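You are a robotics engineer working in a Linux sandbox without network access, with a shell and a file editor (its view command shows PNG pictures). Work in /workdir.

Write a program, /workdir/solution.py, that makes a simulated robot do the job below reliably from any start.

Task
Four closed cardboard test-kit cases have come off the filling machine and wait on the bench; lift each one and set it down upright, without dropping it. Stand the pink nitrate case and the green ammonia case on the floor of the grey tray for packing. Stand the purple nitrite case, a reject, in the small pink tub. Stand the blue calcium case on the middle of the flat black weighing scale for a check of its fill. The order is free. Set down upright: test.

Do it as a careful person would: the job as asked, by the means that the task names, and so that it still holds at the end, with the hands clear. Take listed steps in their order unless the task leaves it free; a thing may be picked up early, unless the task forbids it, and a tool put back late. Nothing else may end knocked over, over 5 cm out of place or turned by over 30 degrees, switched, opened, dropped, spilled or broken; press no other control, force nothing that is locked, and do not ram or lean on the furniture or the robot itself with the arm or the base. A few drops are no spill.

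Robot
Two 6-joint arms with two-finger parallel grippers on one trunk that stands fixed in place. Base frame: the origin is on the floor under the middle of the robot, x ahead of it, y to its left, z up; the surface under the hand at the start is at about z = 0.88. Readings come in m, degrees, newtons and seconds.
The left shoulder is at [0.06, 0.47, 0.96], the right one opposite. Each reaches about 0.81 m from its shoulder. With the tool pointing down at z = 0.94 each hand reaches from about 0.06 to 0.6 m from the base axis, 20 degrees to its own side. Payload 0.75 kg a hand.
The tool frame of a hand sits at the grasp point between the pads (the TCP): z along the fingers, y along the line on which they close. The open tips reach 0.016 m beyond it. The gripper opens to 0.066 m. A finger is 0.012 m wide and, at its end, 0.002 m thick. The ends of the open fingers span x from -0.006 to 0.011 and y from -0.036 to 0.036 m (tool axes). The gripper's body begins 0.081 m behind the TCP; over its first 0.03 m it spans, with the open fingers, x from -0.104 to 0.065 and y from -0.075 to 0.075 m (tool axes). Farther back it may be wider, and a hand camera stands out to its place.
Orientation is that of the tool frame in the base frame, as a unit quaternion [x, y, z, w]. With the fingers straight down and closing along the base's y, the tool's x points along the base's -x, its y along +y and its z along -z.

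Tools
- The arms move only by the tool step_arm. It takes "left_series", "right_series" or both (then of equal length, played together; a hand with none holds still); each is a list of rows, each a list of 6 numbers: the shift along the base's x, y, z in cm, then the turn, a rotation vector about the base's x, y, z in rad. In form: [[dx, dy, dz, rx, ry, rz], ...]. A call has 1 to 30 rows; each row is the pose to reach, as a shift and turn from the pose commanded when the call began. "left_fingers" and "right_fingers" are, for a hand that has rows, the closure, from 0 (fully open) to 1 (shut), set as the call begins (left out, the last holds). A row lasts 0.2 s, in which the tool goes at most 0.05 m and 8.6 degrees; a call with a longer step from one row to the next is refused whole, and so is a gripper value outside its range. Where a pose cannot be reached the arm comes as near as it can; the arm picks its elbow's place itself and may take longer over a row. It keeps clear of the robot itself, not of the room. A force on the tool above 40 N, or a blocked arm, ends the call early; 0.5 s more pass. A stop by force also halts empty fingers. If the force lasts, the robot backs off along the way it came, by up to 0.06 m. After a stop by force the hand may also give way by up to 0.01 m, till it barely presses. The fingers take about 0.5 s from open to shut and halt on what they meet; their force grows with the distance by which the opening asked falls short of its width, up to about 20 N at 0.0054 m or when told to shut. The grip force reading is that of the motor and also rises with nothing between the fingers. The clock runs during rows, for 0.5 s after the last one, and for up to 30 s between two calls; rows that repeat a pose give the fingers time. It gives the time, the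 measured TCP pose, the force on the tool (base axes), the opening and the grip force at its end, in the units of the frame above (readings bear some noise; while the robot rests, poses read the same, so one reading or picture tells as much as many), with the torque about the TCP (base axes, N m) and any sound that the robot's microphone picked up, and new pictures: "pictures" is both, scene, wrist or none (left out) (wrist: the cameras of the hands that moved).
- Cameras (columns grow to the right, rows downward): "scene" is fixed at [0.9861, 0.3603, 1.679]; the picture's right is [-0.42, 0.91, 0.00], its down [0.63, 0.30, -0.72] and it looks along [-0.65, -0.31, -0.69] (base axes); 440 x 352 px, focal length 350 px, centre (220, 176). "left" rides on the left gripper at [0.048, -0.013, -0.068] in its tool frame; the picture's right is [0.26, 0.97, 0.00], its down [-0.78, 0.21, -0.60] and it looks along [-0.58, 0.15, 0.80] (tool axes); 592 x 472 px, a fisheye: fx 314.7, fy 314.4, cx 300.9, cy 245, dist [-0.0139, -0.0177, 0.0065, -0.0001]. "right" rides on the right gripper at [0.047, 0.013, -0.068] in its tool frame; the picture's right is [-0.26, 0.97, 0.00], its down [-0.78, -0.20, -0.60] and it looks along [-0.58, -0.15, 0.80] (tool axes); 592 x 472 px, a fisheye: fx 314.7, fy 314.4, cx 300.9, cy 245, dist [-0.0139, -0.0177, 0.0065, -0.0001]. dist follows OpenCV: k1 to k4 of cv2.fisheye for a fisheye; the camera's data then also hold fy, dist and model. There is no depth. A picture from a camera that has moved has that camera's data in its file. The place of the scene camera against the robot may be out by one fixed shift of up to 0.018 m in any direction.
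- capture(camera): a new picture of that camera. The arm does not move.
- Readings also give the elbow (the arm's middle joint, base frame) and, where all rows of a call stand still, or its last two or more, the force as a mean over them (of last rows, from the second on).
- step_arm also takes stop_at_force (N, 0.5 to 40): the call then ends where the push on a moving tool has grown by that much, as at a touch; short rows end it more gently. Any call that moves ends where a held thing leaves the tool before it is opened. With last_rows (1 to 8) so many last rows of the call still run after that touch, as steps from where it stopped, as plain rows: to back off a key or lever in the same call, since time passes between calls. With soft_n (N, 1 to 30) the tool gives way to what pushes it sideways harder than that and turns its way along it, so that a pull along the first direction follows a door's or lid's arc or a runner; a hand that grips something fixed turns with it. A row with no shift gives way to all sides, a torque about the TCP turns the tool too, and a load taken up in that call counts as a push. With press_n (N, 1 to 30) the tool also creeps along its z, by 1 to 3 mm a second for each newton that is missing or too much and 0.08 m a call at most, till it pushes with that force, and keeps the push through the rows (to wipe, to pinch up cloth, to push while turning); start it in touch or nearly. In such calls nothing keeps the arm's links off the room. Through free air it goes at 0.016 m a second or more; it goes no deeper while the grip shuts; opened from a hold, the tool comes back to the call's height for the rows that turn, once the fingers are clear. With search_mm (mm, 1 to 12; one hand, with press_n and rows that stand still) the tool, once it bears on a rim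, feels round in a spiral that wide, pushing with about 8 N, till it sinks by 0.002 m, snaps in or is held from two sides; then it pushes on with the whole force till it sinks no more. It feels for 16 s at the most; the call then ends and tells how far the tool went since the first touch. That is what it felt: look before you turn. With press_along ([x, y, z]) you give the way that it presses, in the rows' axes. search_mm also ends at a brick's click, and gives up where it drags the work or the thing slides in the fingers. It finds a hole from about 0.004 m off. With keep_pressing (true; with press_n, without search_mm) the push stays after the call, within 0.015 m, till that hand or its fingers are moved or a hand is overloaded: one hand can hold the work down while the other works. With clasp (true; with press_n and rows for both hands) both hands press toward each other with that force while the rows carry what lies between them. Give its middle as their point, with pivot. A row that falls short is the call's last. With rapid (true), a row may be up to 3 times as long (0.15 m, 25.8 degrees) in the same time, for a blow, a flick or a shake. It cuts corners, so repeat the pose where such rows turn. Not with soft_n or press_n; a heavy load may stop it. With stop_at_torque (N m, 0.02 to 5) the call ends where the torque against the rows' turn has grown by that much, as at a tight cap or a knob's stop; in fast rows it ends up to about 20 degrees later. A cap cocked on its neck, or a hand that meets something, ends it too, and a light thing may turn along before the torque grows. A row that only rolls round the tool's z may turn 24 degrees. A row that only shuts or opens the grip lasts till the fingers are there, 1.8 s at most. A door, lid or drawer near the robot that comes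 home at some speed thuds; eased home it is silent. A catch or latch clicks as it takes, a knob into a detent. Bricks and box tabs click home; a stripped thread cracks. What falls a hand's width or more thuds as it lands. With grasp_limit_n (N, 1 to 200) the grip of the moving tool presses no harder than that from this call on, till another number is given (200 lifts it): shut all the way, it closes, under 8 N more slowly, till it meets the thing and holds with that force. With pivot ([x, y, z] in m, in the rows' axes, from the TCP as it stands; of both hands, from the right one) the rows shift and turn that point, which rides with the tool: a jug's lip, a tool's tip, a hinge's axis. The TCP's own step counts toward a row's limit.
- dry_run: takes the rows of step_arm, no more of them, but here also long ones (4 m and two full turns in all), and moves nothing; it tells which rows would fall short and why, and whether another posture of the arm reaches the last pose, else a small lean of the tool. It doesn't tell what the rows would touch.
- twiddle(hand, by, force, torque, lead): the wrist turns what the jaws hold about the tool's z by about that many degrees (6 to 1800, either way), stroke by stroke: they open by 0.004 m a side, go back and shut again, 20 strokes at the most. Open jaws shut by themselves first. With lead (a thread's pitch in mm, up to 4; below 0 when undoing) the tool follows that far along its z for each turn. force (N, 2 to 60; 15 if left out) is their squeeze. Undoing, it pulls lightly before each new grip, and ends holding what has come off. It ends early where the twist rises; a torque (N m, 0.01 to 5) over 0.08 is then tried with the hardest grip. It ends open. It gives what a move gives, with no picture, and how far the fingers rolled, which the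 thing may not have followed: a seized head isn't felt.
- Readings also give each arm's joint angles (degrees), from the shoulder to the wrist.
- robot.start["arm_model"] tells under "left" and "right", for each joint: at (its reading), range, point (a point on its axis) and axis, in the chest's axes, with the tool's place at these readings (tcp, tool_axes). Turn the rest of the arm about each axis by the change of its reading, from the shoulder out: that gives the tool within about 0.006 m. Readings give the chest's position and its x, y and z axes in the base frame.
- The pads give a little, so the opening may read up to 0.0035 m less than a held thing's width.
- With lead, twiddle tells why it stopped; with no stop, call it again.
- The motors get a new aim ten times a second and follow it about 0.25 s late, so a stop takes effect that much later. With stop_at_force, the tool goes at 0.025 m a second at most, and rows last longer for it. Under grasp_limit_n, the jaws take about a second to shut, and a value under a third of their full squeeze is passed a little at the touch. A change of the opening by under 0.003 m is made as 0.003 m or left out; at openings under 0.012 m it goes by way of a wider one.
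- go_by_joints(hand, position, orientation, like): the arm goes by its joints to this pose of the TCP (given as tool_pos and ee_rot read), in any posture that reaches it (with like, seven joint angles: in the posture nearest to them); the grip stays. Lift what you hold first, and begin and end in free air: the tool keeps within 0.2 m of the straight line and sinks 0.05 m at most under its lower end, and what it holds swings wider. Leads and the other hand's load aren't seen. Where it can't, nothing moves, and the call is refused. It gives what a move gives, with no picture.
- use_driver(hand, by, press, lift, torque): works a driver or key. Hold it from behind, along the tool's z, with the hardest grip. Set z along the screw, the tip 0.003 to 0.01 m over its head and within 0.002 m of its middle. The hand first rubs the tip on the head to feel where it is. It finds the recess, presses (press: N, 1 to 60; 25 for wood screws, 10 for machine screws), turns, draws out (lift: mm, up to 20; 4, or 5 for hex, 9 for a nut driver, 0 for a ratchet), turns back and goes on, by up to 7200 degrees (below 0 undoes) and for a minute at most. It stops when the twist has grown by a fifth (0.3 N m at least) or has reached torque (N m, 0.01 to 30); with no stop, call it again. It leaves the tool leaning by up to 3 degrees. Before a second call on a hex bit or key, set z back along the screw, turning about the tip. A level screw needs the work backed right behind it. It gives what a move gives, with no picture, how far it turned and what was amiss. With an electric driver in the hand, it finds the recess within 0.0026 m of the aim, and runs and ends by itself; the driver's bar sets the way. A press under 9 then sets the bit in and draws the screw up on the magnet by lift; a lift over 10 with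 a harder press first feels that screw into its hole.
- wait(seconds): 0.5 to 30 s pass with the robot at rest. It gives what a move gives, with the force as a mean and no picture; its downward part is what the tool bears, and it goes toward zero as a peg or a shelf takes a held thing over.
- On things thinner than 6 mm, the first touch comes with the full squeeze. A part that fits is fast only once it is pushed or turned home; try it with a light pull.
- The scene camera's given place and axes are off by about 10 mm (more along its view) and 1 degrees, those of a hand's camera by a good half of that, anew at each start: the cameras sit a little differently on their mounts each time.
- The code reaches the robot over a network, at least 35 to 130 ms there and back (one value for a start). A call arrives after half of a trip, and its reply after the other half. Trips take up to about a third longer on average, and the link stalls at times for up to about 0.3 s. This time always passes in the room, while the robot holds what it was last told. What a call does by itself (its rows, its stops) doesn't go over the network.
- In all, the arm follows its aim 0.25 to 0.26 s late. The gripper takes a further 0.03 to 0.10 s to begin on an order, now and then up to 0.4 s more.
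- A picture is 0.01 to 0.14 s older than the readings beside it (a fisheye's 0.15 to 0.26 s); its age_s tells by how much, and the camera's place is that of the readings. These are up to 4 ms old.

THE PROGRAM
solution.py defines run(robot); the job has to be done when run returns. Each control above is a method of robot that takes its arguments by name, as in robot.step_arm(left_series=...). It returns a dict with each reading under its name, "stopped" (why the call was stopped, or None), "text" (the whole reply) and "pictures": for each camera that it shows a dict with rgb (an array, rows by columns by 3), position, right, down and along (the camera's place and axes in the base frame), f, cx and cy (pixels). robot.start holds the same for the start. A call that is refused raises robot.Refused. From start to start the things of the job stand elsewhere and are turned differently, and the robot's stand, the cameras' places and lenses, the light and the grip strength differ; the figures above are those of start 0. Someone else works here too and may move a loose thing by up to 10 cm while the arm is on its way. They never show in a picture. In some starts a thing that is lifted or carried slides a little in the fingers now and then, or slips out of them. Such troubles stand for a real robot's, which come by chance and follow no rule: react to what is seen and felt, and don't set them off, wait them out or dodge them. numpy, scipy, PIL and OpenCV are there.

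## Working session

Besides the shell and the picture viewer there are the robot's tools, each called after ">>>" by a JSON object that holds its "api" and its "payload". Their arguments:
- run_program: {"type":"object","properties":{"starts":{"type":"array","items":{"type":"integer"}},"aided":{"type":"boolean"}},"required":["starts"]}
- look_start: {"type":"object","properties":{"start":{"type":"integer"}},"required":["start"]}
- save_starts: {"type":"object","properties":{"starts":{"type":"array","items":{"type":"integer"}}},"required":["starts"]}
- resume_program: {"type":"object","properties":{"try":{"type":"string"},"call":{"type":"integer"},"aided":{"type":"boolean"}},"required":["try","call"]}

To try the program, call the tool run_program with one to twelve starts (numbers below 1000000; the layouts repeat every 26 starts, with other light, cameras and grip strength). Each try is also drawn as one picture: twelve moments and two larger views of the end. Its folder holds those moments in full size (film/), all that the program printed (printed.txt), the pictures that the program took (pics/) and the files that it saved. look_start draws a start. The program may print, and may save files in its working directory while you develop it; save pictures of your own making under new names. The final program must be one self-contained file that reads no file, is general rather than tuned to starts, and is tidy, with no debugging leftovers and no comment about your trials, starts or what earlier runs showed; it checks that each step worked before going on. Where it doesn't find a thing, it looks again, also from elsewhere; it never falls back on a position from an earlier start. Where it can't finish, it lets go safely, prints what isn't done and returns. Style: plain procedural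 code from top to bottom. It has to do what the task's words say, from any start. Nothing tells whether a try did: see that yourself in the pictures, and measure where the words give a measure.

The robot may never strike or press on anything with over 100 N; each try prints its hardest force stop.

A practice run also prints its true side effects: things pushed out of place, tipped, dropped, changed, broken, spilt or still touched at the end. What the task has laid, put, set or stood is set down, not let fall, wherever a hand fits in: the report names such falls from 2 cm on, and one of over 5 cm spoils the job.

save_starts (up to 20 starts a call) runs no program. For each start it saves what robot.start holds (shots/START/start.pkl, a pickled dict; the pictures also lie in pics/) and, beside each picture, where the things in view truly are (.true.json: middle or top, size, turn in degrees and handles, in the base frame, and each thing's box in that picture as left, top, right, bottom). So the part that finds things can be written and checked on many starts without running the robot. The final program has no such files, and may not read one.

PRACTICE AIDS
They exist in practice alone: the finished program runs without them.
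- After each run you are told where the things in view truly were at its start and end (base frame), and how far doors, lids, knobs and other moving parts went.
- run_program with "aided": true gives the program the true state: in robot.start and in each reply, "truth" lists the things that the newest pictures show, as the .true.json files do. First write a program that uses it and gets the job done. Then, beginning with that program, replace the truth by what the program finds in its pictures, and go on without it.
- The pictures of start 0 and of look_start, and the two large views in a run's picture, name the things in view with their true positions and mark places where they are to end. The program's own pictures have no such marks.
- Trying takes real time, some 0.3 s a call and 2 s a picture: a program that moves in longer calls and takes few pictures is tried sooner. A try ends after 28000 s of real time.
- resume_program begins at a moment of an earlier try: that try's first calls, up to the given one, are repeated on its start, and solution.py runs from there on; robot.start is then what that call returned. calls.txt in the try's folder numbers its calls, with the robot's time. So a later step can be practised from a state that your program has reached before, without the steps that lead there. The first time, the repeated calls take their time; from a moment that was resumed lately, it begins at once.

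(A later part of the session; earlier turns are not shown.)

```bash
cd /workdir && ls && wc -l src/*.py && cat build.sh && cat src/00_head.py && cat src/10_see.py
```

```text
__pycache__
build.sh
dev
pics
runs
sheet.py
shots
solution.py
src
src_v1
src_v2
start0
summ.py
tmp
  115 src/00_head.py
  347 src/10_see.py
  251 src/20_arm.py
  238 src/30_world.py
  183 src/40_plan.py
  242 src/50_act.py
 1376 total
#!/bin/sh
cd /workdir
case "$1" in
final) cat src/*.py | grep -v '# DEV' > solution.py;;
fault) cat src/*.py dev/rec.py dev/fault.py > solution.py;;
*) cat src/*.py dev/rec.py > solution.py;;
esac
python3 -m py_compile solution.py && wc -l solution.py
"""Stand four test-kit cases in the tray, in the tub and on the scale.

Lengths are in metres and angles in radians; places are in the base frame.
"""
from copy import copy
from types import SimpleNamespace

import cv2
import numpy as np
from scipy.optimize import least_squares
from scipy.spatial.transform import Rotation

BENCH = 0.88
BENCH_X, BENCH_Y = (0.21, 0.82), (-0.64, 0.64)
DEG = np.pi / 180
UP = np.array([0.0, 0.0, 1.0])

CASES = ("nitrate", "ammonia", "nitrite", "calcium")
GOALS = {"nitrate": "tray", "ammonia": "tray", "nitrite": "tub", "calcium": "scale"}
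CONTAINERS = ("tray", "tub")
FLOORS = {"tray": BENCH + 0.003, "tub": BENCH + 0.003, "scale": BENCH + 0.018}
CASE_SIZE = np.array([0.085, 0.045, 0.12])

# Length, width, height, corner radius, and how far the foot is drawn in.
SHAPES = {name: (*CASE_SIZE, 0.0, 0.0) for name in CASES}
SHAPES.update(tray=(0.30, 0.20, 0.10, 0.035, 0.012), tub=(0.18, 0.14, 0.08, 0.03, 0.01),
              scale=(0.22, 0.17, 0.018, 0.012, 0.0), drill=(0.10, 0.042, 0.042, 0.0, 0.0))
DRILL_HEAD = BENCH + 0.18
DRILL_BOUNDS = (0.22, 0.085, 0.235, 0.03, 0.0)
PAN_OFFSET = 0.018

# Red, green and blue of the bench's wood, relative to a neutral grey.
WOOD = np.array([1.145, 1.0, 0.755])
# Hue and its spread in degrees, and least strength, in the plane of log(R/G), log(B/G).
COLOURS = {"nitrate": (29, 14, 0.28), "nitrite": (64, 19, 0.22), "calcium": (120, 30, 0.24),
           "ammonia": (-124, 28, 0.28), "tub": (-5, 19, 0.27), "drill": (-55, 16, 0.68)}

# Outline of an open finger as the hand camera sees it, in the tool frame.
FINGER_OUTLINE = np.array([[0.0167, 0.049, -0.02], [0.0098, 0.033, 0.016],
                           [-0.0004, 0.033, 0.016], [-0.0196, 0.0377, -0.04]])
OPEN_WIDTH = 0.066


# ---------------------------------------------------------------- geometry

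def turn(vector):
    return Rotation.from_rotvec(vector).as_matrix()


def turn_of(matrix):
    return Rotation.from_matrix(matrix).as_rotvec()


def about_z(angle):
    c, s = np.cos(angle), np.sin(angle)
    return np.array([[c, -s, 0.0], [s, c, 0.0], [0.0, 0.0, 1.0]])


def wrap(angle, period=2 * np.pi):
    return (angle + period / 2) % period - period / 2


def length(vectors):
    return np.linalg.norm(vectors, axis=-1)


def ramp(value, low, high):
    return np.clip((value - low) / (high - low), 0, 1)


def combinations(*ranges):
    return np.stack(np.meshgrid(*ranges), -1).reshape(-1, len(ranges))


def make_thing(name, x, y, yaw, z=None):
    """A thing stands with the middle of its foot at pos and is turned by rot."""
    if z is None:
        z = DRILL_HEAD if name == "drill" else BENCH
    return SimpleNamespace(name=name, pos=np.array([x, y, z], float), rot=about_z(yaw), shape=SHAPES[name])


def yaw_of(thing):
    return np.arctan2(thing.rot[1, 0], thing.rot[0, 0])


def rim_of(shape, inset=0.0):
    """Corners of a shape's outline, counter-clockwise."""
    a, b, _, radius, _ = shape
    steps = np.linspace(0, np.pi / 2, 4) if radius else [0.0]
    corners = []
    for quarter, signs in enumerate(((1, 1), (-1, 1), (-1, -1), (1, -1))):
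        centre = (np.array([a, b]) / 2 - radius - inset) * signs
        corners += [centre + radius * np.array([np.cos(t + quarter * np.pi / 2), np.sin(t + quarter * np.pi / 2)])
                    for t in steps]
    return np.array(corners)


def beside(thing, points):
    """How far points lie outside a thing's outline (below zero within it), and how high above its foot."""
    a, b, height, radius, taper = thing.shape
    local = (points - thing.pos) @ thing.rot
    x, y = np.abs(local[..., 0]) - a / 2 + radius, np.abs(local[..., 1]) - b / 2 + radius
    side = np.hypot(np.maximum(x, 0), np.maximum(y, 0)) + np.minimum(np.maximum(x, y), 0) - radius
    return side + taper * ramp(local[..., 2], height, 0), local[..., 2]


def distance_to(thing, points):
    """Distance of points from a thing, or from a container's wall; below zero inside."""
    side, level = beside(thing, points)
    if thing.name in CONTAINERS:
        side = np.abs(side + 0.002) - 0.002
    over = level - thing.shape[2]
    return np.hypot(np.maximum(side, 0), np.maximum(over, 0)) + np.minimum(np.maximum(side, over), 0)


# ---------------------------------------------------------------- pictures

def to_pixels(picture, points):
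    """Pixels of points that are given in the camera's own axes."""
    x, y, z = np.moveaxis(points, -1, 0)
    if "dist" in picture:
        radius = np.hypot(x, y) + 1e-12
        angle = np.arctan2(radius, z)
        scale = angle * np.polyval([*picture["dist"][::-1], 1], np.minimum(angle, 1.3) ** 2) / radius
    else:
        scale = 1 / np.maximum(z, 1e-3)
    return np.stack([picture["cx"] + picture["f"] * scale * x,
                     picture["cy"] + picture.get("fy", picture["f"]) * scale * y], -1)


def project(view, points):
    return to_pixels(view.picture, (points - view.pos) @ view.rot)


def sample(image, pixels):
    """Values of an image at pixels; zero outside it."""
    grid = pixels.reshape(-1, pixels.shape[-2], 2).astype(np.float32)
    values = cv2.remap(image, grid[..., 0], grid[..., 1], cv2.INTER_LINEAR)
    return values.reshape(pixels.shape[:-1] + image.shape[2:])


def camera_axes(picture):
    u, _, v = np.linalg.svd(np.array([picture["right"], picture["down"], picture["along"]]).T)
    return u @ v


def white_balance(pictures, mount=None):
    """Gains that take out a camera's colour cast. Most of what is bright in the plane of the bench is wood."""
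    points = np.dstack(np.meshgrid(np.linspace(0.25, 0.65, 60), np.linspace(*BENCH_Y, 160), BENCH))
    colours = []
    for picture in pictures:
        pixels = to_pixels(picture, (points - picture["position"]) @ camera_axes(picture))
        colours.append(sample(picture["rgb"], pixels)[sample(usable_pixels(picture, mount), pixels) > 0.99])
    colours = np.vstack(colours) + 1.0
    bright = colours[(colours[:, 1] > np.median(colours[:, 1])) & (colours.max(1) < 250)]
    return WOOD / np.median(bright / bright[:, 1:2], 0)


def colour_maps(rgb, usable, gains):
    """How much each pixel looks like each thing."""
    smooth = cv2.GaussianBlur(np.float32(np.minimum(rgb * gains, 255 * gains.min())), (0, 0), 0.8) + 6
    a, b = np.log(smooth[..., 0] / smooth[..., 1]), np.log(smooth[..., 2] / smooth[..., 1])
    light = smooth.mean(2)
    wood = (usable > 0) & (light > 110) & (np.hypot(a - 0.13, b + 0.27) < 0.15)
    wood_light = np.median(light[wood]) if wood.sum() > 2000 else 160.0
    light = light / wood_light
    strength, hue = np.hypot(a, b), np.arctan2(b, a) / DEG
    maps = {name: ramp(strength, 0.75 * least, 1.25 * least) * ramp(np.abs(wrap(hue - middle, 360)), spread + 4, spread - 4)
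            for name, (middle, spread, least) in COLOURS.items()}
    coloured = np.minimum(sum(maps.values()), 1)
    warmth = 0.43 * a - 0.9 * b
    plain = ramp(warmth, 0.23, 0.15) * (1 - coloured)
    maps["wood"] = (1 - coloured - plain) * ramp(light, 0.2, 0.35)
    maps["white"] = plain * ramp(light, 1.0, 1.2)
    maps["tray"] = plain * ramp(light, 0.2, 0.35) - maps["white"] * 0.5
    maps["scale"] = (1 - coloured) * np.maximum(ramp(light, 0.5, 0.35), 0.3 * plain)
    maps["shade"] = np.sqrt(smooth / wood_light)
    return {name: image.astype(np.float32) for name, image in maps.items()}


def finger_points(width=OPEN_WIDTH):
    """Points along the outlines of both fingers, the outline's direction there, and the finger's side."""
    points, ways, sides = [], [], []
    corners = FINGER_OUTLINE - [0, (OPEN_WIDTH - width) / 2, 0]
    for side in (-1, 1):
        for start, end, count in zip(corners, corners[1:], (14, 4, 14)):
            points.append(np.linspace(start, end, count + 2)[1:-1] * [1, side, 1])
            ways += [(end - start) * [1, side, 1] / length(end - start)] * count
            sides += [side] * count
    return np.vstack(points), np.array(ways), np.array(sides)


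def fit_mount(pictures, mount):
    """Where the camera truly sits on the hand, from the open fingers in several of its pictures."""
    red = np.percentile([picture["rgb"][..., 0] for picture in pictures], 75, axis=0)
    red = cv2.GaussianBlur(red.astype(np.float32), (0, 0), 1.0)
    points, ways, sides = finger_points()

    def outline(shift, twist):
        rot = turn(twist) @ mount.rot
        pixels = to_pixels(pictures[0], (points - mount.pos - shift) @ rot)
        along = to_pixels(pictures[0], (points + 1e-4 * ways - mount.pos - shift) @ rot) - pixels
        return pixels, along[..., ::-1] * [-1, 1] * (sides / length(along))[..., None]

    shifts = combinations(np.arange(-15, 16, 1.5), np.arange(-12, 13, 1.5), np.arange(-18, 19, 3.0)) / 1000
    pixels, normals = outline(shifts[:, None], np.zeros(3))
    contrast = np.clip(sample(red, pixels + 5 * normals) - sample(red, pixels - 5 * normals), -30, 70)
    error = np.r_[shifts[(contrast @ np.where(points[:, 2] > 0.015, 3, 1)).argmax()], 0, 0, 0]
    for reach in (10, 5, 3):
        pixels, normals = outline(error[:3], error[3:])
        strip = pixels[:, None] + np.arange(-reach, reach + 0.1, 0.25)[:, None] * normals[:, None]
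        rise = sample(red, strip + normals[:, None]) - sample(red, strip - normals[:, None])
        target, weight = strip[np.arange(len(strip)), rise.argmax(1)], ramp(rise.max(1), 0, 15)
        error = least_squares(lambda e: np.r_[weight * ((outline(e[:3], e[3:])[0] - target) * normals).sum(1),
                                              e[:3] / 0.003, e[3:] / 0.005], error, loss="soft_l1", x_scale=1e-3).x
    return SimpleNamespace(pos=mount.pos + error[:3], rot=turn(error[3:]) @ mount.rot)


def usable_pixels(picture, mount=None, width=OPEN_WIDTH):
    """The part of a picture that shows the room: not the border, the lens's rim or the fingers."""
    rows, columns = picture["rgb"].shape[:2]
    usable = np.zeros((rows, columns), np.uint8)
    usable[2:-2, 2:-2] = 1
    if mount is not None:
        v, u = np.indices(usable.shape)
        usable[np.hypot(u - picture["cx"], v - picture["cy"]) > 318] = 0
        corners = np.vstack([[0.04, 0.066, -0.056], [0.028, 0.060, -0.038], FINGER_OUTLINE,
                             [-0.034, 0.039, -0.055], [-0.03, 0.035, -0.085], [0.04, 0.07, -0.085]])
        corners = corners - [0, (OPEN_WIDTH - width) / 2, 0]
        outline = np.linspace(corners, np.roll(corners, -1, 0), 8, axis=1).reshape(-1, 3)
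        for side in (-1, 1):
            pixels = to_pixels(picture, (outline * [1, side, 1] - mount.pos) @ mount.rot).astype(np.int32)
            cv2.fillPoly(usable, [pixels], 0)
            cv2.polylines(usable, [pixels], True, 0, 7)
    return usable.astype(np.float32)


def make_view(picture, usable, gains, lever=(0.0, 0.0, 0.0)):
    """A picture ready for measuring; lever is the point, in the camera's axes, about which its pose errs."""
    return SimpleNamespace(picture=picture, usable=usable, gains=gains, lever=np.array(lever),
                           maps=colour_maps(picture["rgb"], usable, gains))


def aim(view, pos, rot, doubt):
    """Set a view's expected pose; doubt is its uncertainty in metres and radians."""
    view.pos, view.rot, view.doubt, view.expected = pos, rot, doubt, (pos + rot @ view.lever, rot)


def likeness(view, name):
    return view.maps[name] + 0.8 * view.maps["white"] if name in CASES else view.maps[name]


# ---------------------------------------------------------------- finding things

def silhouette(view, thing):
    """A mask of the pixels that a thing covers."""
    mask = np.zeros(view.usable.shape, np.uint8)
    pixels = project(view, edges_of(thing, view)[0])
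    cv2.fillConvexPoly(mask, cv2.convexHull(np.clip(pixels, -2000, 2000).astype(np.int32)), 1)
    return mask


def evidence_for(view, name, distance):
    """Per pixel, how much it looks like the thing, and how much it speaks for (+) or against (-) it being there."""
    member = view.maps[name]
    if name in CASES:
        apart = cv2.distanceTransform(np.uint8(member < 0.7), cv2.DIST_L2, 3) * distance / view.picture["f"]
        member = member + 0.8 * view.maps["white"] * ramp(apart, 0.02, 0.012)
    return member * view.usable, (1.3 * member - 0.3 - 0.7 * view.maps["wood"]) * view.usable


def search(views, name, centre, span, z=None, screens=(), pitch=0.004):
    """The upright pose within span of centre whose silhouettes best cover the thing's colour and no more.

    A box's silhouette is its top plus the sides that face the camera, so the evidence is laid out on
    level slices through the box, and box filters sum it for all places at once.
    """
    margin = max(0.016, 2 * pitch)
    a, b, height, _, taper = SHAPES[name]
    half = np.array([a - taper, b - taper]) / 2
    foot = make_thing(name, 0, 0, 0, z).pos[2]
    count = int((span + length(half) + 2 * margin) / pitch)
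    ticks = np.arange(-count, count + 1) * pitch
    grid = np.stack(np.meshgrid(ticks, ticks, indexing="ij"), -1)
    layers = []
    for view in views:
        distance = length(view.pos - [*centre, foot + height / 2])
        member, evidence = evidence_for(view, name, distance)
        image = np.dstack([evidence + member, -member])
        for screen in screens:
            image[silhouette(view, screen) > 0] = 0
        image = cv2.GaussianBlur(image, (0, 0), 0.4 * pitch * view.picture["f"] / distance)
        slices = []
        for level in foot + height * np.array([1.0, 0.9, 0.7, 0.5, 0.3, 0.1]):
            points = np.dstack([grid + centre, np.full(grid.shape[:2], level)])
            weight = distance / np.maximum(length(points - view.pos), 0.05) ** 3
            slices.append(sample(image, project(view, points)) * weight[..., None])
        top, walls = slices[0] * max(view.pos[2] - foot - height, 0) * pitch, np.mean(slices[1:], 0) * height
        layers.append((view, np.float32(np.dstack([top, walls]))))
    best, found = -np.inf, None
    for yaw in np.arange(0, 180, 1500 * pitch) * DEG:
        axes = about_z(yaw)[:2, :2]
        places = grid @ axes.T
        lookup = np.float32(places[..., ::-1] / pitch + count)
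        score = np.zeros(grid.shape[:2], np.float32)
        for view, layer in layers:
            layer = cv2.split(sample(layer, lookup))
            eye = np.float32((view.pos[:2] - centre) @ axes - grid)
            for top, walls, grow in ((layer[0], layer[2], 0.0), (layer[1], layer[3], margin)):
                steps = np.round((half + grow) / pitch - 0.5).astype(int)
                score += cv2.boxFilter(top, -1, tuple(2 * steps[::-1] + 1), normalize=False)
                for axis, size in enumerate(((2 * steps[1] + 1, 1), (1, 2 * steps[0] + 1))):
                    line = cv2.boxFilter(walls, -1, size, normalize=False)
                    for side in (-1, 1):
                        facing = np.maximum(side * eye[..., axis] - float(half[axis] + grow), 0)
                        score += facing * np.roll(line, -side * steps[axis], axis)
        x, y = np.moveaxis(places + centre, -1, 0)
        nearest = BENCH_X[0] + half[1] * (2.0 if name == "scale" else 0.5)
        on_bench = (x > nearest) & (x < BENCH_X[1]) & (y > BENCH_Y[0]) & (y < BENCH_Y[1])
        score[~on_bench | (length(grid) > span)] = -np.inf
        peak = np.unravel_index(score.argmax(), score.shape)
        if found is None or score[peak] > best:
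            best, found = score[peak], make_thing(name, x[peak], y[peak], yaw, foot)
    return found


def edges_of(thing, view):
    """Points on the edges that the camera sees, their direction, and whether the thing's colour ends at each.

    That is so on the silhouette, except down the tray's sides, which take on the colour of the wood.
    """
    height, taper = thing.shape[2], thing.shape[4]
    top, foot = rim_of(thing.shape), rim_of(thing.shape, taper)
    top, foot = np.c_[top, np.full(len(top), height)], np.c_[foot, np.zeros(len(foot))]
    next_top, next_foot = np.roll(top, -1, 0), np.roll(foot, -1, 0)
    eye = (view.pos - thing.pos) @ thing.rot
    seen = (np.cross(next_foot - foot, top - foot) * (eye - foot)).sum(1) > 0
    top_seen, distinct = eye[2] > height or not seen.any(), thing.name != "tray"
    lines = []
    for i, (face, before) in enumerate(zip(seen, np.roll(seen, 1))):
        if face:
            lines += [(foot[i], next_foot[i], distinct), (next_top[i], top[i], not top_seen)]
        elif top_seen:
            lines.append((top[i], next_top[i], True))
        if face != before:
            lines.append((top[i], foot[i], distinct) if face else (foot[i], top[i], distinct))
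        elif face and thing.name in CASES:
            lines.append((foot[i], top[i], False))
    points, ways, outer = [], [], []
    for start, end, on_silhouette in lines:
        spacing = max(0.003, 7 * length((start + end) / 2 - eye) / view.picture["f"])
        count = max(1, round(length(end - start) / spacing))
        points.append(start + (end - start) * (np.arange(count)[:, None] + 0.5) / count)
        ways += [(end - start) / length(end - start)] * count
        outer += [on_silhouette] * count
    return np.vstack(points) @ thing.rot.T + thing.pos, np.array(ways) @ thing.rot.T, np.array(outer)


def hidden(view, points, others):
    """Which points lie behind other things, or behind the wall of a container that they are in."""
    way = view.pos - points
    sight = points[:, None] + way[:, None] * np.minimum(np.linspace(0.004, 0.3, 28) / length(way)[:, None], 1)[..., None]
    covered = np.zeros(len(points), bool)
    for other in others:
        side, level = beside(other, sight)
        covered |= (np.diff(side < 0.002, axis=1) & (level[:, :-1] < other.shape[2]) & (level[:, 1:] > 0)).any(1)
    return covered


def find_edges(view, thing, others, reach):
    """Look across each expected edge, up to reach pixels, for where it shows in the picture."""
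    points, ways, outer = edges_of(thing, view)
    pixels = project(view, points)
    along = project(view, points + 1e-4 * ways) - pixels
    normals = np.c_[-along[:, 1], along[:, 0]] / (length(along)[:, None] + 1e-12)
    keep = sample(view.usable, pixels[:, None] + normals[:, None] * np.array([-4, 0, 4])[:, None]).min(1) > 0.9
    keep &= ~hidden(view, points, others) & (outer | (reach <= 4 and thing.name != "scale"))
    if not keep.any():
        return None
    points, pixels, normals, outer = points[keep], pixels[keep], normals[keep], outer[keep]
    offsets = np.arange(-reach - 4, reach + 4.1, 0.5)
    strip = pixels[:, None] + offsets[:, None] * normals[:, None]
    member, shade, usable = (sample(image, strip) for image in (likeness(view, thing.name), view.maps["shade"], view.usable))
    total = np.cumsum(member, 1)
    leaving = (2 * total[:, 8:-8] - total[:, :-16] - total[:, 16:]) / 8
    step = length(shade[:, 10:-6] - shade[:, 6:-10])
    quality = np.where(outer[:, None], np.maximum(leaving, -0.3), 0) + np.minimum(step, 0.6) * (2.0 if reach <= 4 else 0.7)
    quality *= (usable[:, :-16] > 0.9) & (usable[:, 16:] > 0.9)
    offsets = offsets[8:-8]
    pick = (quality * (1 - 0.3 * (offsets / reach) ** 2)).argmax(1)
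    weight = ramp(quality[np.arange(len(pick)), pick], 0.08, 0.5)
    return SimpleNamespace(local=(points - thing.pos) @ thing.rot, target=pixels + offsets[pick, None] * normals,
                           normals=normals, weight=weight, offset=offsets[pick], outer=outer)


def register(view, things, motions, screens=(), gap=8):
    """Move a camera by whichever motion (a shift and a turn) best puts the things' colours inside their outlines."""
    pivot = view.pos + view.rot @ view.lever
    turns = turn(motions[:, 3:])
    score = np.zeros(len(motions))
    for thing in things:
        points, ways, outer = edges_of(thing, view)
        keep = outer & ~hidden(view, points, [t for t in (*things, *screens) if t is not thing])
        if keep.any():
            pixels, further = (project(view, (at[keep] - pivot - motions[:, None, :3]) @ turns + pivot)
                               for at in (points, points + 1e-4 * ways))
            normals = (further - pixels)[..., ::-1] * [-1, 1] / (length(further - pixels)[..., None] + 1e-12)
            image = cv2.GaussianBlur(np.dstack([likeness(view, thing.name), view.usable]), (0, 0), gap / 3)
            inside, outside = sample(image, pixels - gap * normals), sample(image, pixels + gap * normals)
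            score += ((inside[..., 0] - outside[..., 0]) * inside[..., 1] * outside[..., 1]).sum(1)
    best = score.argmax()
    view.rot = turns[best] @ view.rot
    view.pos = pivot + motions[best, :3] - view.rot @ view.lever


def refine(views, things, loose, reaches, screens=()):
    """Shift the cameras, and the loose things, till the things' edges lie on those in the pictures.

    loose gives, by a thing's name, how far it may shift and turn (six numbers).
    """
    items = [*views, *things]
    doubts = 1e-6 + np.array([np.repeat(v.doubt, 6 // len(v.doubt)) for v in views]
                             + [loose.get(t.name, [0] * 6) for t in things])
    priors = [v.expected for v in views] + [(t.pos, t.rot) for t in things]
    levers = [v.lever for v in views] + [np.zeros(3)] * len(things)
    for reach in reaches:
        found = []
        for i, view in enumerate(views):
            for j, thing in enumerate(things, len(views)):
                others = [t for t in (*things, *screens) if t is not thing]
                edges = find_edges(view, thing, others, reach if "dist" in view.picture else max(3, reach // 3))
                if edges:
                    found.append((i, j, edges))
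        for tolerance in (0.5 * reach, 0.3 * reach, 0.2 * reach + 0.3):
            pivots = [item.pos + item.rot @ lever for item, lever in zip(items, levers)]
            drift = np.array([[*(pivot - pos), *turn_of(item.rot @ rot.T)]
                              for item, pivot, (pos, rot) in zip(items, pivots, priors)])
            matrix, vector = np.diag(doubts.ravel() ** -2), -(drift / doubts ** 2).ravel()
            for i, j, edges in found:
                view, thing = items[i], items[j]
                points = edges.local @ thing.rot.T + thing.pos
                pixels = project(view, points)
                miss = ((edges.target - pixels) * edges.normals).sum(1)
                slope = ((project(view, points + 1e-5 * np.eye(3)[:, None]) - pixels) * edges.normals).sum(2).T / 1e-5
                rows = np.c_[-slope, -np.cross(points - pivots[i], slope), slope, np.cross(points - thing.pos, slope)]
                weight = edges.weight / (1 + (miss / tolerance) ** 2) ** 2 / (1.5 + 0.35 * reach) ** 2
                index = np.r_[6 * i:6 * i + 6, 6 * j:6 * j + 6]
                matrix[np.ix_(index, index)] += rows.T @ (rows * weight[:, None])
                vector[index] += rows.T @ (miss * weight)
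            for item, pivot, lever, change in zip(items, pivots, levers, np.linalg.solve(matrix, vector).reshape(-1, 6)):
                item.rot = turn(change[3:]) @ item.rot
                item.pos = pivot + change[:3] - item.rot @ lever


def agreement(view, thing, others=()):
    """The share of a thing's visible edge points that show where they should, and how many there are."""
    edges = find_edges(view, thing, [t for t in others if t.name != thing.name], 4)
    if not edges:
        return 0.0, 0
    return float(np.mean(edges.weight * (np.abs(edges.offset) <= 2))), len(edges.weight)
```

```bash
cd /workdir && cat src/30_world.py
```

```text
# ---------------------------------------------------------------- keeping track of the bench
#
# cell.things is the map and cell.memory is the bench as the fixed camera last saw each part of it.
# cell.lost names what isn't where the map has it, cell.vouched what a search has found still there.

UPRIGHT = (0.03, 0.03, 0, 0, 0, 0.5)
SLACK = (0.002, 0.002, 0, 0, 0, 2 * DEG)


def shot_of(arm, picture):
    return SimpleNamespace(arm=arm, picture=picture, reading=(arm.pos, arm.rot), width=arm.width)


def expect(view, doubt):
    """Aim a hand camera's view by the arm's reading and the offsets learnt so far."""
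    pos, rot = corrected(view.arm, *view.reading)
    aim(view, pos + rot @ view.arm.mount.pos, rot @ view.arm.mount.rot, doubt)


def hand_view(shot):
    mount = shot.arm.mount
    view = make_view(shot.picture, usable_pixels(shot.picture, mount, shot.width), shot.arm.gains, -mount.pos @ mount.rot)
    view.arm, view.reading = shot.arm, shot.reading
    expect(view, (0.005, 1.0 * DEG))
    return view


def scene_view(cell, picture):
    """The fixed camera's view, without the parts that the arms and their loads cover."""
    usable = usable_pixels(picture)
    for arm in cell.arms:
        pos, rot = hand_pose(arm)
        pose = posture(arm, pos, rot)
        balls = [(pos + rot @ point, radius) for point, radius in (
            ((0, 0, -0.01), 0.05), ((0, 0, -0.08), 0.09), ((-0.07, 0, -0.13), 0.06))]
        balls += [(point, 0.055) for point in np.linspace(arm.shoulder, pose.elbow, 7)]
        balls += [(point, 0.055) for point in np.linspace(pose.elbow, pose.wrist, 8)]
        balls += [(pos - drop * UP, 0.06) for drop in (0.01, 0.07) if holding(arm)]
        for point, radius in balls:
            local = (point - cell.scene.pos) @ cell.scene.rot
            if local[2] > 0.1:
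                u, v = to_pixels(picture, local)
                cv2.circle(usable, (int(u), int(v)), int(picture["f"] * radius / local[2]), 0, -1)
    view = make_view(picture, usable, cell.scene.gains)
    aim(view, cell.scene.pos, cell.scene.rot, cell.scene.doubt)
    return view


def look(cell, arms):
    """Views from these hands as they stand, followed by the fixed camera's."""
    pictures = step(cell, **{arm.side + "_series": [[0.0] * 6] for arm in arms}, pictures="both")["pictures"]
    return [hand_view(shot_of(arm, pictures[arm.side])) for arm in arms] + [scene_view(cell, pictures["scene"])]


def pinned(view):
    fixed = copy(view)
    aim(fixed, view.pos, view.rot, (0, 0))
    return fixed


def support(views, things, others):
    """How many edge points of the things show where they should, and how many ought to."""
    shares, counts = np.reshape([agreement(view, thing, others) for view in views for thing in things], (-1, 2)).T
    return shares @ counts, counts.sum()


def fair_views(views, thing):
    """The views that look down on a thing steeply enough, or from near enough, to judge where it is."""
    ways = [view.pos - thing.pos for view in views]
    return [view for view, way in zip(views, ways)
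            if way[2] > 0.6 * length(way[:2]) or thing.name != "scale" and length(way) < 0.3]


def screens_for(name, things):
    """The tray's shaded walls are as dark as the scale, so they are left out when looking for that."""
    return [things["tray"]] if name == "scale" else []


def search_bench(views, name, things):
    return search(views, name, np.mean([BENCH_X, BENCH_Y], 1), 0.68, screens=screens_for(name, things), pitch=0.012)


def shows(views, thing, others, share):
    """Whether that share of a thing's edges shows where it should."""
    shown, due = support(fair_views(views, thing), [thing], others)
    print("   found", thing.name, np.round(thing.pos, 3), round(yaw_of(thing) / DEG), round(shown), due)  # DEV
    return shown > max(share * due, 25)


def floor_at(cell, point):
    """The height at which a case stands at this point."""
    return max([BENCH] + [floor for name, floor in FLOORS.items() if beside(cell.things[name], point)[0] < 0])


def find_again(cell, views, name):
    """Look for a lost thing where it was, near there and all over the bench, and keep the pose whose edges show best."""
    old, screens = cell.things[name], screens_for(name, cell.things)
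    others = [thing for thing in cell.things.values() if thing.name not in cell.lost]
    guesses = [copy(old)]
    for rough in (search(views, name, old.pos[:2], 0.16, screens=screens, pitch=0.008),
                  search_bench(views, name, cell.things)):
        near = search(views, name, rough.pos[:2], 0.04, floor_at(cell, rough.pos) if name in CASES else None, screens)
        for way in ((0, 0, 0), (1, 0, 0), (-1, 0, 0), (0, 1, 0), (0, -1, 0)):
            guesses.append(copy(near))
            guesses[-1].pos = near.pos + near.rot @ np.multiply(way, near.shape[:3]) / 10
    for guess in guesses:
        refine(views, [guess], {name: UPRIGHT}, (24, 14, 8, 4), others)
    new = max(guesses, key=lambda guess: np.dot(support(views, [guess], others), (1, -0.3)))
    if shows(views, new, others, 0.4):
        cell.things[name] = new
        cell.lost.discard(name)
        if length(new.pos - old.pos) < 0.01:
            cell.vouched.add(name)


def map_bench(cell, scene, shots):
    """Find all things, the fixed camera's true pose and the arms' offsets from the first pictures."""
    hands = [hand_view(shot) for shot in shots]
    views, things, names = [scene, *hands], cell.things, (*FLOORS, *CASES)
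    for name in names:
        things[name] = search_bench(views, name, things)
    for doubt, reaches in ((3.0, (36, 24, 14)), (1.5, (30, 24, 14, 8, 4)), (1.0, (14, 8, 4, 4))):
        for view in hands:
            expect(view, (0.003, doubt * DEG))
        if doubt > 1:
            for name in names:
                things[name] = search(views, name, things[name].pos[:2], 0.04, screens=screens_for(name, things))
        fitted = list(things.values())
        refine(views, fitted, dict.fromkeys(names, UPRIGHT), reaches)
        for arm in cell.arms:
            arm.sightings = []
            own = [view for view in hands if view.arm is arm]
            learn_offsets(arm, [view for view in own if support([view], fitted, fitted)[0] > 45] or own)
    views = [pinned(view) for view in views]
    things["drill"] = search(views, "drill", search_bench(views, "drill", things).pos[:2], 0.04)
    cell.lost = {name for name in names if not shows(views, things[name], fitted, 0.6)}
    for name in names:
        if name in cell.lost:
            find_again(cell, views, name)
    cell.homes = [things[name].pos for name in CASES if name not in cell.lost]
    cell.scene = scene
    aim(scene, scene.pos, scene.rot, (0.001, 0.1 * DEG))


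def remember(cell, scene):
    cell.memory = np.where(scene.usable[..., None] > 0, scene.maps["shade"], cell.memory)


def put_on_map(cell, thing):
    """Note a thing's new place; what the fixed camera saw of the old and the new place no longer holds."""
    for place in (cell.things[thing.name], thing):
        cell.memory[cv2.dilate(silhouette(cell.scene, place), np.ones((5, 5))) > 0] = 0
    cell.things[thing.name] = thing
    cell.vouched.discard(thing.name)


def sameness(cell, scene, thing):
    """The share of distinct spots along a thing's edges that the fixed camera shows as before; None if too few."""
    points = edges_of(thing, scene)[0]
    patches = project(scene, points)[:, None] + np.argwhere(np.ones((7, 7))) - 3
    known = sample(scene.usable * (cell.memory[..., 0] > 0), patches).min(1) > 0.99
    known &= ~hidden(scene, points, [other for other in cell.things.values() if other is not thing])
    if known.sum() < 10:
        return None
    now, before = (np.log(sample(image, patches[known])) for image in (scene.maps["shade"], cell.memory))
    now, before = now - now.mean(1, keepdims=True), before - before.mean(1, keepdims=True)
    common, contrast = 2 * (now * before).sum((1, 2)), (now ** 2 + before ** 2).sum((1, 2))
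    alike = (common > 0.7 * contrast)[contrast > 0.15]
    return alike.mean() if len(alike) >= 10 else None


def fit_view(view, things, screens):
    """Find a hand camera's pose from the mapped things, starting where it is expected and from a coarse search."""
    guesses = [copy(view), copy(view)]
    shifts = np.arange(-0.012, 0.013, 0.003)
    register(guesses[1], things, combinations(shifts, shifts, shifts, [0], [0], [0]), screens)
    refine(guesses, things, {}, (14, 8, 4), screens)
    best = max(guesses, key=lambda guess: support([guess], things, things + screens)[0])
    view.pos, view.rot = best.pos, best.rot


def review(cell, views, held=None):
    """Sharpen the map with new views, the fixed camera's last. False if a thing is no longer where the map has it."""
    things = [thing for name, thing in cell.things.items() if name not in (held, *cell.lost)]
    screens = [cell.things[name] for name in ("drill", held) if name]
    same = {thing.name: sameness(cell, views[-1], thing) for thing in things}
    moved = {name for name, share in same.items() if share is not None and share < (0.4 if name in cell.vouched else 0.6)}
    things = [thing for thing in things if thing.name not in ("drill", *moved)]
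    for view in views[:-1]:
        fit_view(view, things, screens)
    refine(views, things, dict.fromkeys(same, SLACK), (14, 8, 4, 4), screens)
    for thing in things:
        shown, due = support(fair_views(views, thing), [thing], things + screens)
        if due >= 20 and shown < due * (0.5 if same[thing.name] is None else 0.25) and thing.name not in cell.vouched:
            moved.add(thing.name)
        if due >= 20 and shown < 0.6 * due and (same[thing.name] is None or shown < 0.35 * due): print("   weak", thing.name, round(shown), due, same[thing.name])  # DEV
    remember(cell, views[-1])
    if moved: print("   MOVED", moved, {name: same[name] for name in moved})  # DEV
    cell.lost |= moved
    return not moved


def measure_grip(view, name, grip):
    """How the case sits between the fingers, given how it did before; None if the picture doesn't tell.

    Only the edges of its top show the depth, and the background can mimic them, so many depths are tried.
    """
    case = make_thing(name, 0, 0, 0, 0.0)
    pos, rot = true_pose(place_at(np.zeros(4), grip))
    same, slid, mount = copy(view), copy(view), view.arm.mount
    for guess in (same, slid):
        aim(guess, pos + rot @ mount.pos, rot @ mount.rot, (0.01, 0.004, 0.01, 2 * DEG, 10 * DEG, 2 * DEG))
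    shifts = np.arange(-0.018, 0.019, 0.002)
    motions = combinations(shifts, [-0.002, 0, 0.002], shifts, [0], np.arange(-21, 22, 3) * DEG, [0])
    register(slid, [case], motions, gap=12)
    refine([same, slid], [case], {}, (24, 14, 8, 4))
    guesses = [same, slid]
    for rise in np.arange(-0.008, grip[1] + 0.009, 0.004):
        guesses.append(copy(slid))
        guesses[-1].pos = slid.pos + (pos[2] + rise - seen_pose(slid)[0][2]) * UP
    refine(guesses[2:], [case], {}, (14, 8, 4))
    x, _, z, _, lean = np.transpose([place_from(*seen_pose(guess)) for guess in guesses])
    grips = np.c_[lean, CASE_SIZE[2] - z, x]
    shares, counts = np.transpose([agreement(guess, case) for guess in guesses])
    colour = (view.maps[name] - 0.3) * view.usable
    cover = np.array([(colour * silhouette(guess, case)).sum() for guess in guesses])
    unlikely = 2 * np.minimum(length((grips - grip) / [0.1, 0.01, 0.01]), 1) + 25 * ramp(grips[:, 1] - grip[1], 0.006, 0.014)
    best = (counts * (shares - 0.5) + cover / 200 - unlikely).argmax()
    print("   grip", np.round(grips[best] * [1 / DEG, 1000, 1000], 1), best, round(shares[best], 2), counts[best])  # DEV
    return grips[best] if shares[best] > 0.5 and counts[best] >= 12 else None


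def held_case(arm, name, grip):
    """Where a case is that this hand holds with that grip."""
    (pos, rot), (local_pos, local_rot) = hand_pose(arm), true_pose(place_at(np.zeros(4), grip))
    return SimpleNamespace(name=name, pos=pos - rot @ local_rot.T @ local_pos, rot=rot @ local_rot.T, shape=SHAPES[name])
```

```bash
cd /workdir && cat src/50_act.py
```

```text
# ---------------------------------------------------------------- doing the job

# Places of the left hand for looking over the bench; it waits at the last. The right hand's are mirrored.
LOOKS = np.array([(0.37, 0.33, 1.17, -25, 0), (0.42, 0.13, 1.16, -42, 28), (0.27, 0.14, 1.17, -65, 5),
                  (0.22, 0.22, 1.18, 15, 0), (0.24, 0.36, 1.19, -12, 0)]) * [1, 1, 1, DEG, DEG]
MORE_LOOKS = np.array([(0.28, 0.46, 1.18, 20, 0), (0.42, 0.42, 1.17, -50, 0),
                       (0.45, 0.24, 1.17, -20, 10)]) * [1, 1, 1, DEG, DEG]


def go_together(cell, arms, place):
    follow(cell, [(arm, route(arm, place_of(arm), place * [1, arm.sign, 1, arm.sign, 1], TRAVEL_HEIGHT)) for arm in arms])


def park(cell, arms):
    away = [arm for arm in arms if length(place_of(arm)[:3] - LOOKS[-1, :3] * [1, arm.sign, 1]) > 0.05]
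    if away:
        go_together(cell, away, LOOKS[-1])


def tour(cell, arms, places):
    """Shots of these hands' cameras from each of the places."""
    shots = []
    for place in places:
        go_together(cell, arms, place)
        pictures = step(cell, **{arm.side + "_series": [[0.0] * 6] for arm in arms}, pictures="wrist")["pictures"]
        shots += [shot_of(arm, pictures[arm.side]) for arm in arms]
    return shots


def survey(cell):
    """Look the bench over with both hands, and map it."""
    pictures = cell.robot.start["pictures"]
    first = scene_view(cell, pictures["scene"])
    shots = [shot_of(arm, pictures[arm.side]) for arm in cell.arms] + tour(cell, cell.arms, LOOKS)
    for arm in cell.arms:
        own = [shot.picture for shot in shots if shot.arm is arm]
        arm.mount, arm.gains = fit_mount(own, arm.mount), white_balance(own, arm.mount)
    map_bench(cell, scene_view(cell, cell.robot.capture(camera="scene")["pictures"]["scene"]), shots)
    remember(cell, cell.scene)
    remember(cell, first)


def look_again(cell, held=None):
    """Look the bench over from more places with the free hands, and find what is lost."""
    free = [arm for arm in cell.arms if not holding(arm)]
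    print("  LOOK AGAIN", cell.lost, held)  # DEV
    note(cell, free[0], "tour", None)  # DEV
    views = [hand_view(shot) for shot in tour(cell, free, [*MORE_LOOKS, *LOOKS])] + look(cell, cell.arms)
    review(cell, views, held)
    views = [pinned(view) for view in views]
    cell.things["drill"] = search(views, "drill", cell.things["drill"].pos[:2], 0.13)
    cell.lost.discard("drill")
    for name in (*FLOORS, *CASES):
        if name in cell.lost:
            find_again(cell, views, name)


def close_in(cell, plan):
    """Bring the open fingers round the case, guided by the hand's camera. False if anything isn't as expected."""
    arm, case = plan.arm, cell.things[plan.name]
    grasp = place_at(plan.start, plan.grip)
    if not go(cell, arm, drawn_back(grasp)):
        return False
    for rise in (0.065, 0.042):
        settle(cell, arm, drawn_back(grasp, rise), 0.003)
        note(cell, arm, "pre", plan)  # DEV
        views = look(cell, [arm])
        if not review(cell, views):
            return False
        share, count = agreement(views[0], case, cell.things.values())
        print("  close in", round(share, 2), count)  # DEV
        if share < 0.55 or count < 30:
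            return False
        learn_offsets(arm, views[:1])
        (pos, rot), (seen_pos, seen_rot) = hand_pose(arm), seen_pose(views[0])
        grasp = place_at(np.r_[case.pos, plan.start[3] + wrap(yaw_of(case) - plan.start[3], np.pi)], plan.grip)
        grasp[:3] = pos + rot @ seen_rot.T @ (grasp[:3] - seen_pos)
        grasp[3] += turn_of(rot @ seen_rot.T)[2]
    settle(cell, arm, drawn_back(grasp, 0.042))
    return settle(cell, arm, grasp) < 0.008


def take(cell, plan):
    """Grip the case and lift it a little. False if it isn't in the fingers then."""
    arm = plan.arm
    set_fingers(cell, arm, 1.0)
    print("  closed", arm.width)  # DEV
    if holding(arm):
        nudge(cell, arm, 0.03 * UP)
    return holding(arm)


def check_load(cell, plan):
    """Measure how the held case sits, and look at the bench. False if the case is gone or a thing has been moved."""
    arm = plan.arm
    note(cell, arm, "load", plan)  # DEV
    views = look(cell, sorted(cell.arms, key=lambda other: other is not arm))
    if not holding(arm):
        return False
    grip = measure_grip(views[0], plan.name, plan.grip)
    if grip is not None:
        plan.grip = grip
    put_on_map(cell, held_case(arm, plan.name, plan.grip))
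    return review(cell, views, plan.name)


def carry(cell, plan, spot):
    """Lift the case clear and hold it over a spot. False if it doesn't get there."""
    arm = plan.arm
    start, end = place_of(arm), place_at(spot, plan.grip)
    hover = raised_to(arm, end, CARRY_HEIGHT if spot[2] < FLOORS["scale"] else end[2] + 0.045, end[2] + 0.025)
    if length(hover[:3] - start[:3]) > 0.02 or abs(wrap(hover[3] - start[3])) > 12 * DEG:
        top = raised_to(arm, start, CARRY_HEIGHT, start[2])
        if not (holding(arm) and follow(cell, [(arm, [start, top])], 0.02)):
            return False
        settle(cell, arm, top, 0.008)
        if not (holding(arm) and go(cell, arm, hover, CARRY_HEIGHT, 0.022)):
            return False
    settle(cell, arm, hover, 0.004)
    return holding(arm)


def lower(cell, plan, down_to):
    """Lower the case in shrinking steps till it is that far over its spot or is borne; gives the gap that is left.

    The joints' friction hides a light touch from the force reading, but the hand then lags behind its steps.
    A nearly straight arm lags more, and would answer sideways corrections with jumps in height.
    """
    arm, end = plan.arm, place_at(plan.end, plan.grip)
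    straight = length(posture(arm, arm.pos, arm.rot).wrist - arm.shoulder) > 0.92 * (arm.upper + arm.fore)
    most_lag, steer_above = (0.045, 0.05) if straight else (0.03, 0.008)
    lag = 0.0
    for _ in range(24):
        gap = place_of(arm)[2] - end[2]
        if gap < down_to or lag > np.interp(gap, [0.004, 0.015], [0.007, most_lag]) or not holding(arm):
            break
        drop, before = np.clip(0.5 * gap, 0.005, 0.05), arm.pos[2]
        pos, rot = reading_for(arm, end + [0, 0, gap, 0, 0])
        steer = float(gap > steer_above)
        nudge(cell, arm, steer * (pos - arm.pos) - drop * UP, steer * turn_of(rot @ arm.rot.T))
        sunk = before - arm.pos[2]
        lag = lag + drop - max(sunk, 0) if sunk < 0.002 else 0.0
        print(f"   down gap {1000 * (place_of(arm)[2] - end[2]):.1f} lag {1000 * lag:.1f} f {arm.force[2]}")  # DEV
    if lag > 0.005:
        nudge(cell, arm, (lag - 0.004) / 2 * UP)
    print(f"   eased gap {1000 * (place_of(arm)[2] - end[2]):.1f} f {arm.force[2]}")  # DEV
    return place_of(arm)[2] - end[2]


def set_down(cell, plan):
    """Carry the case to its spot and lower it there, with checks on the way. False if it doesn't stand there then."""
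    choose_spot(cell, plan)
    if not (carry(cell, plan, plan.end) and check_load(cell, plan)):
        return False
    choose_spot(cell, plan)
    if not (carry(cell, plan, plan.end) and lower(cell, plan, 0.025) < 0.03 and check_load(cell, plan)):
        return False
    return lower(cell, plan, -0.012) < 0.015 and holding(plan.arm)


def put_back(cell, plan):
    """Lower the case to where it was taken from. False if it slips out."""
    plan.end = plan.start
    lower(cell, plan, -0.012)
    return holding(plan.arm)


def deliver(cell, plan):
    """Stand the held case down: at its goal if that can be done, else at a spare spot. False if it slips out.

    A case that has slid to the fingertips goes straight back for a new grip. Whenever something
    is amiss on the way, it waits over the place it came from while the other hand looks again.
    """
    calm = check_load(cell, plan)
    if plan.grip[1] < 0.008:
        return put_back(cell, plan)
    for attempt in range(5):
        if calm and set_down(cell, plan):
            return True
        if not carry(cell, plan, plan.start) and not holding(plan.arm):
            return False
        cell.lost.add(GOALS[plan.name])
        check_load(cell, plan)
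        look_again(cell, plan.name)
        calm, plan.spare = holding(plan.arm), plan.spare or attempt >= 2
    return put_back(cell, plan)


def let_go(cell, arm):
    """Open the hand and draw it out along its fingers."""
    for _ in range(3):
        if arm.width < OPEN_WIDTH - 0.004:
            set_fingers(cell, arm, 0.0)
    here = place_of(arm)
    if here[2] < BENCH + 0.16:
        follow(cell, [(arm, [here, drawn_back(here)])], 0.012)


def move_case(cell, plan):
    """One go at a case. The hand is open and clear of it afterwards, and the map tells whether it stands."""
    arm, name = plan.arm, plan.name
    print(name, arm.side, round(plan.cost, 1), plan.grip, plan.start, plan.end, plan.spare)  # DEV
    park(cell, [other for other in cell.arms if other is not arm])
    taken = close_in(cell, plan) and take(cell, plan)
    if taken and deliver(cell, plan):
        put_on_map(cell, make_thing(name, *plan.end[[0, 1, 3, 2]]))
        let_go(cell, arm)
        note(cell, arm, "back", plan)  # DEV
        review(cell, look(cell, [arm]))
        return
    print("  FAILED", taken, arm.width)  # DEV
    if taken:
        put_on_map(cell, make_thing(name, *place_of(arm)[[0, 1, 3]]))
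    let_go(cell, arm)
    if not cell.lost:
        cell.failed[name].append(plan.grip[0])
    cell.lost.add(name)


def run(robot):
    picture = robot.start["pictures"]["scene"]
    cell = SimpleNamespace(robot=robot, arms=[make_arm(side, robot.start) for side in ("left", "right")],
                           scene=SimpleNamespace(pos=picture["position"], rot=camera_axes(picture), doubt=(0.015, DEG),
                                                 gains=white_balance([picture])),
                           things={}, lost=set(), vouched=set(), failed={name: [] for name in CASES},
                           memory=np.zeros(picture["rgb"].shape, np.float32))
    survey(cell)
    for _ in range(14):
        if cell.lost:
            look_again(cell)
        plan = next_plan(cell)
        if plan:
            move_case(cell, plan)
            continue
        park(cell, cell.arms)
        note(cell, cell.arms[0], "final", None)  # DEV
        if review(cell, look(cell, cell.arms)):
            break
    park(cell, cell.arms)
    for name in CASES:
        if not in_place(cell, name):
            print(f"Not done: the {name} case was not seen standing at its place, the {GOALS[name]}.")
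```

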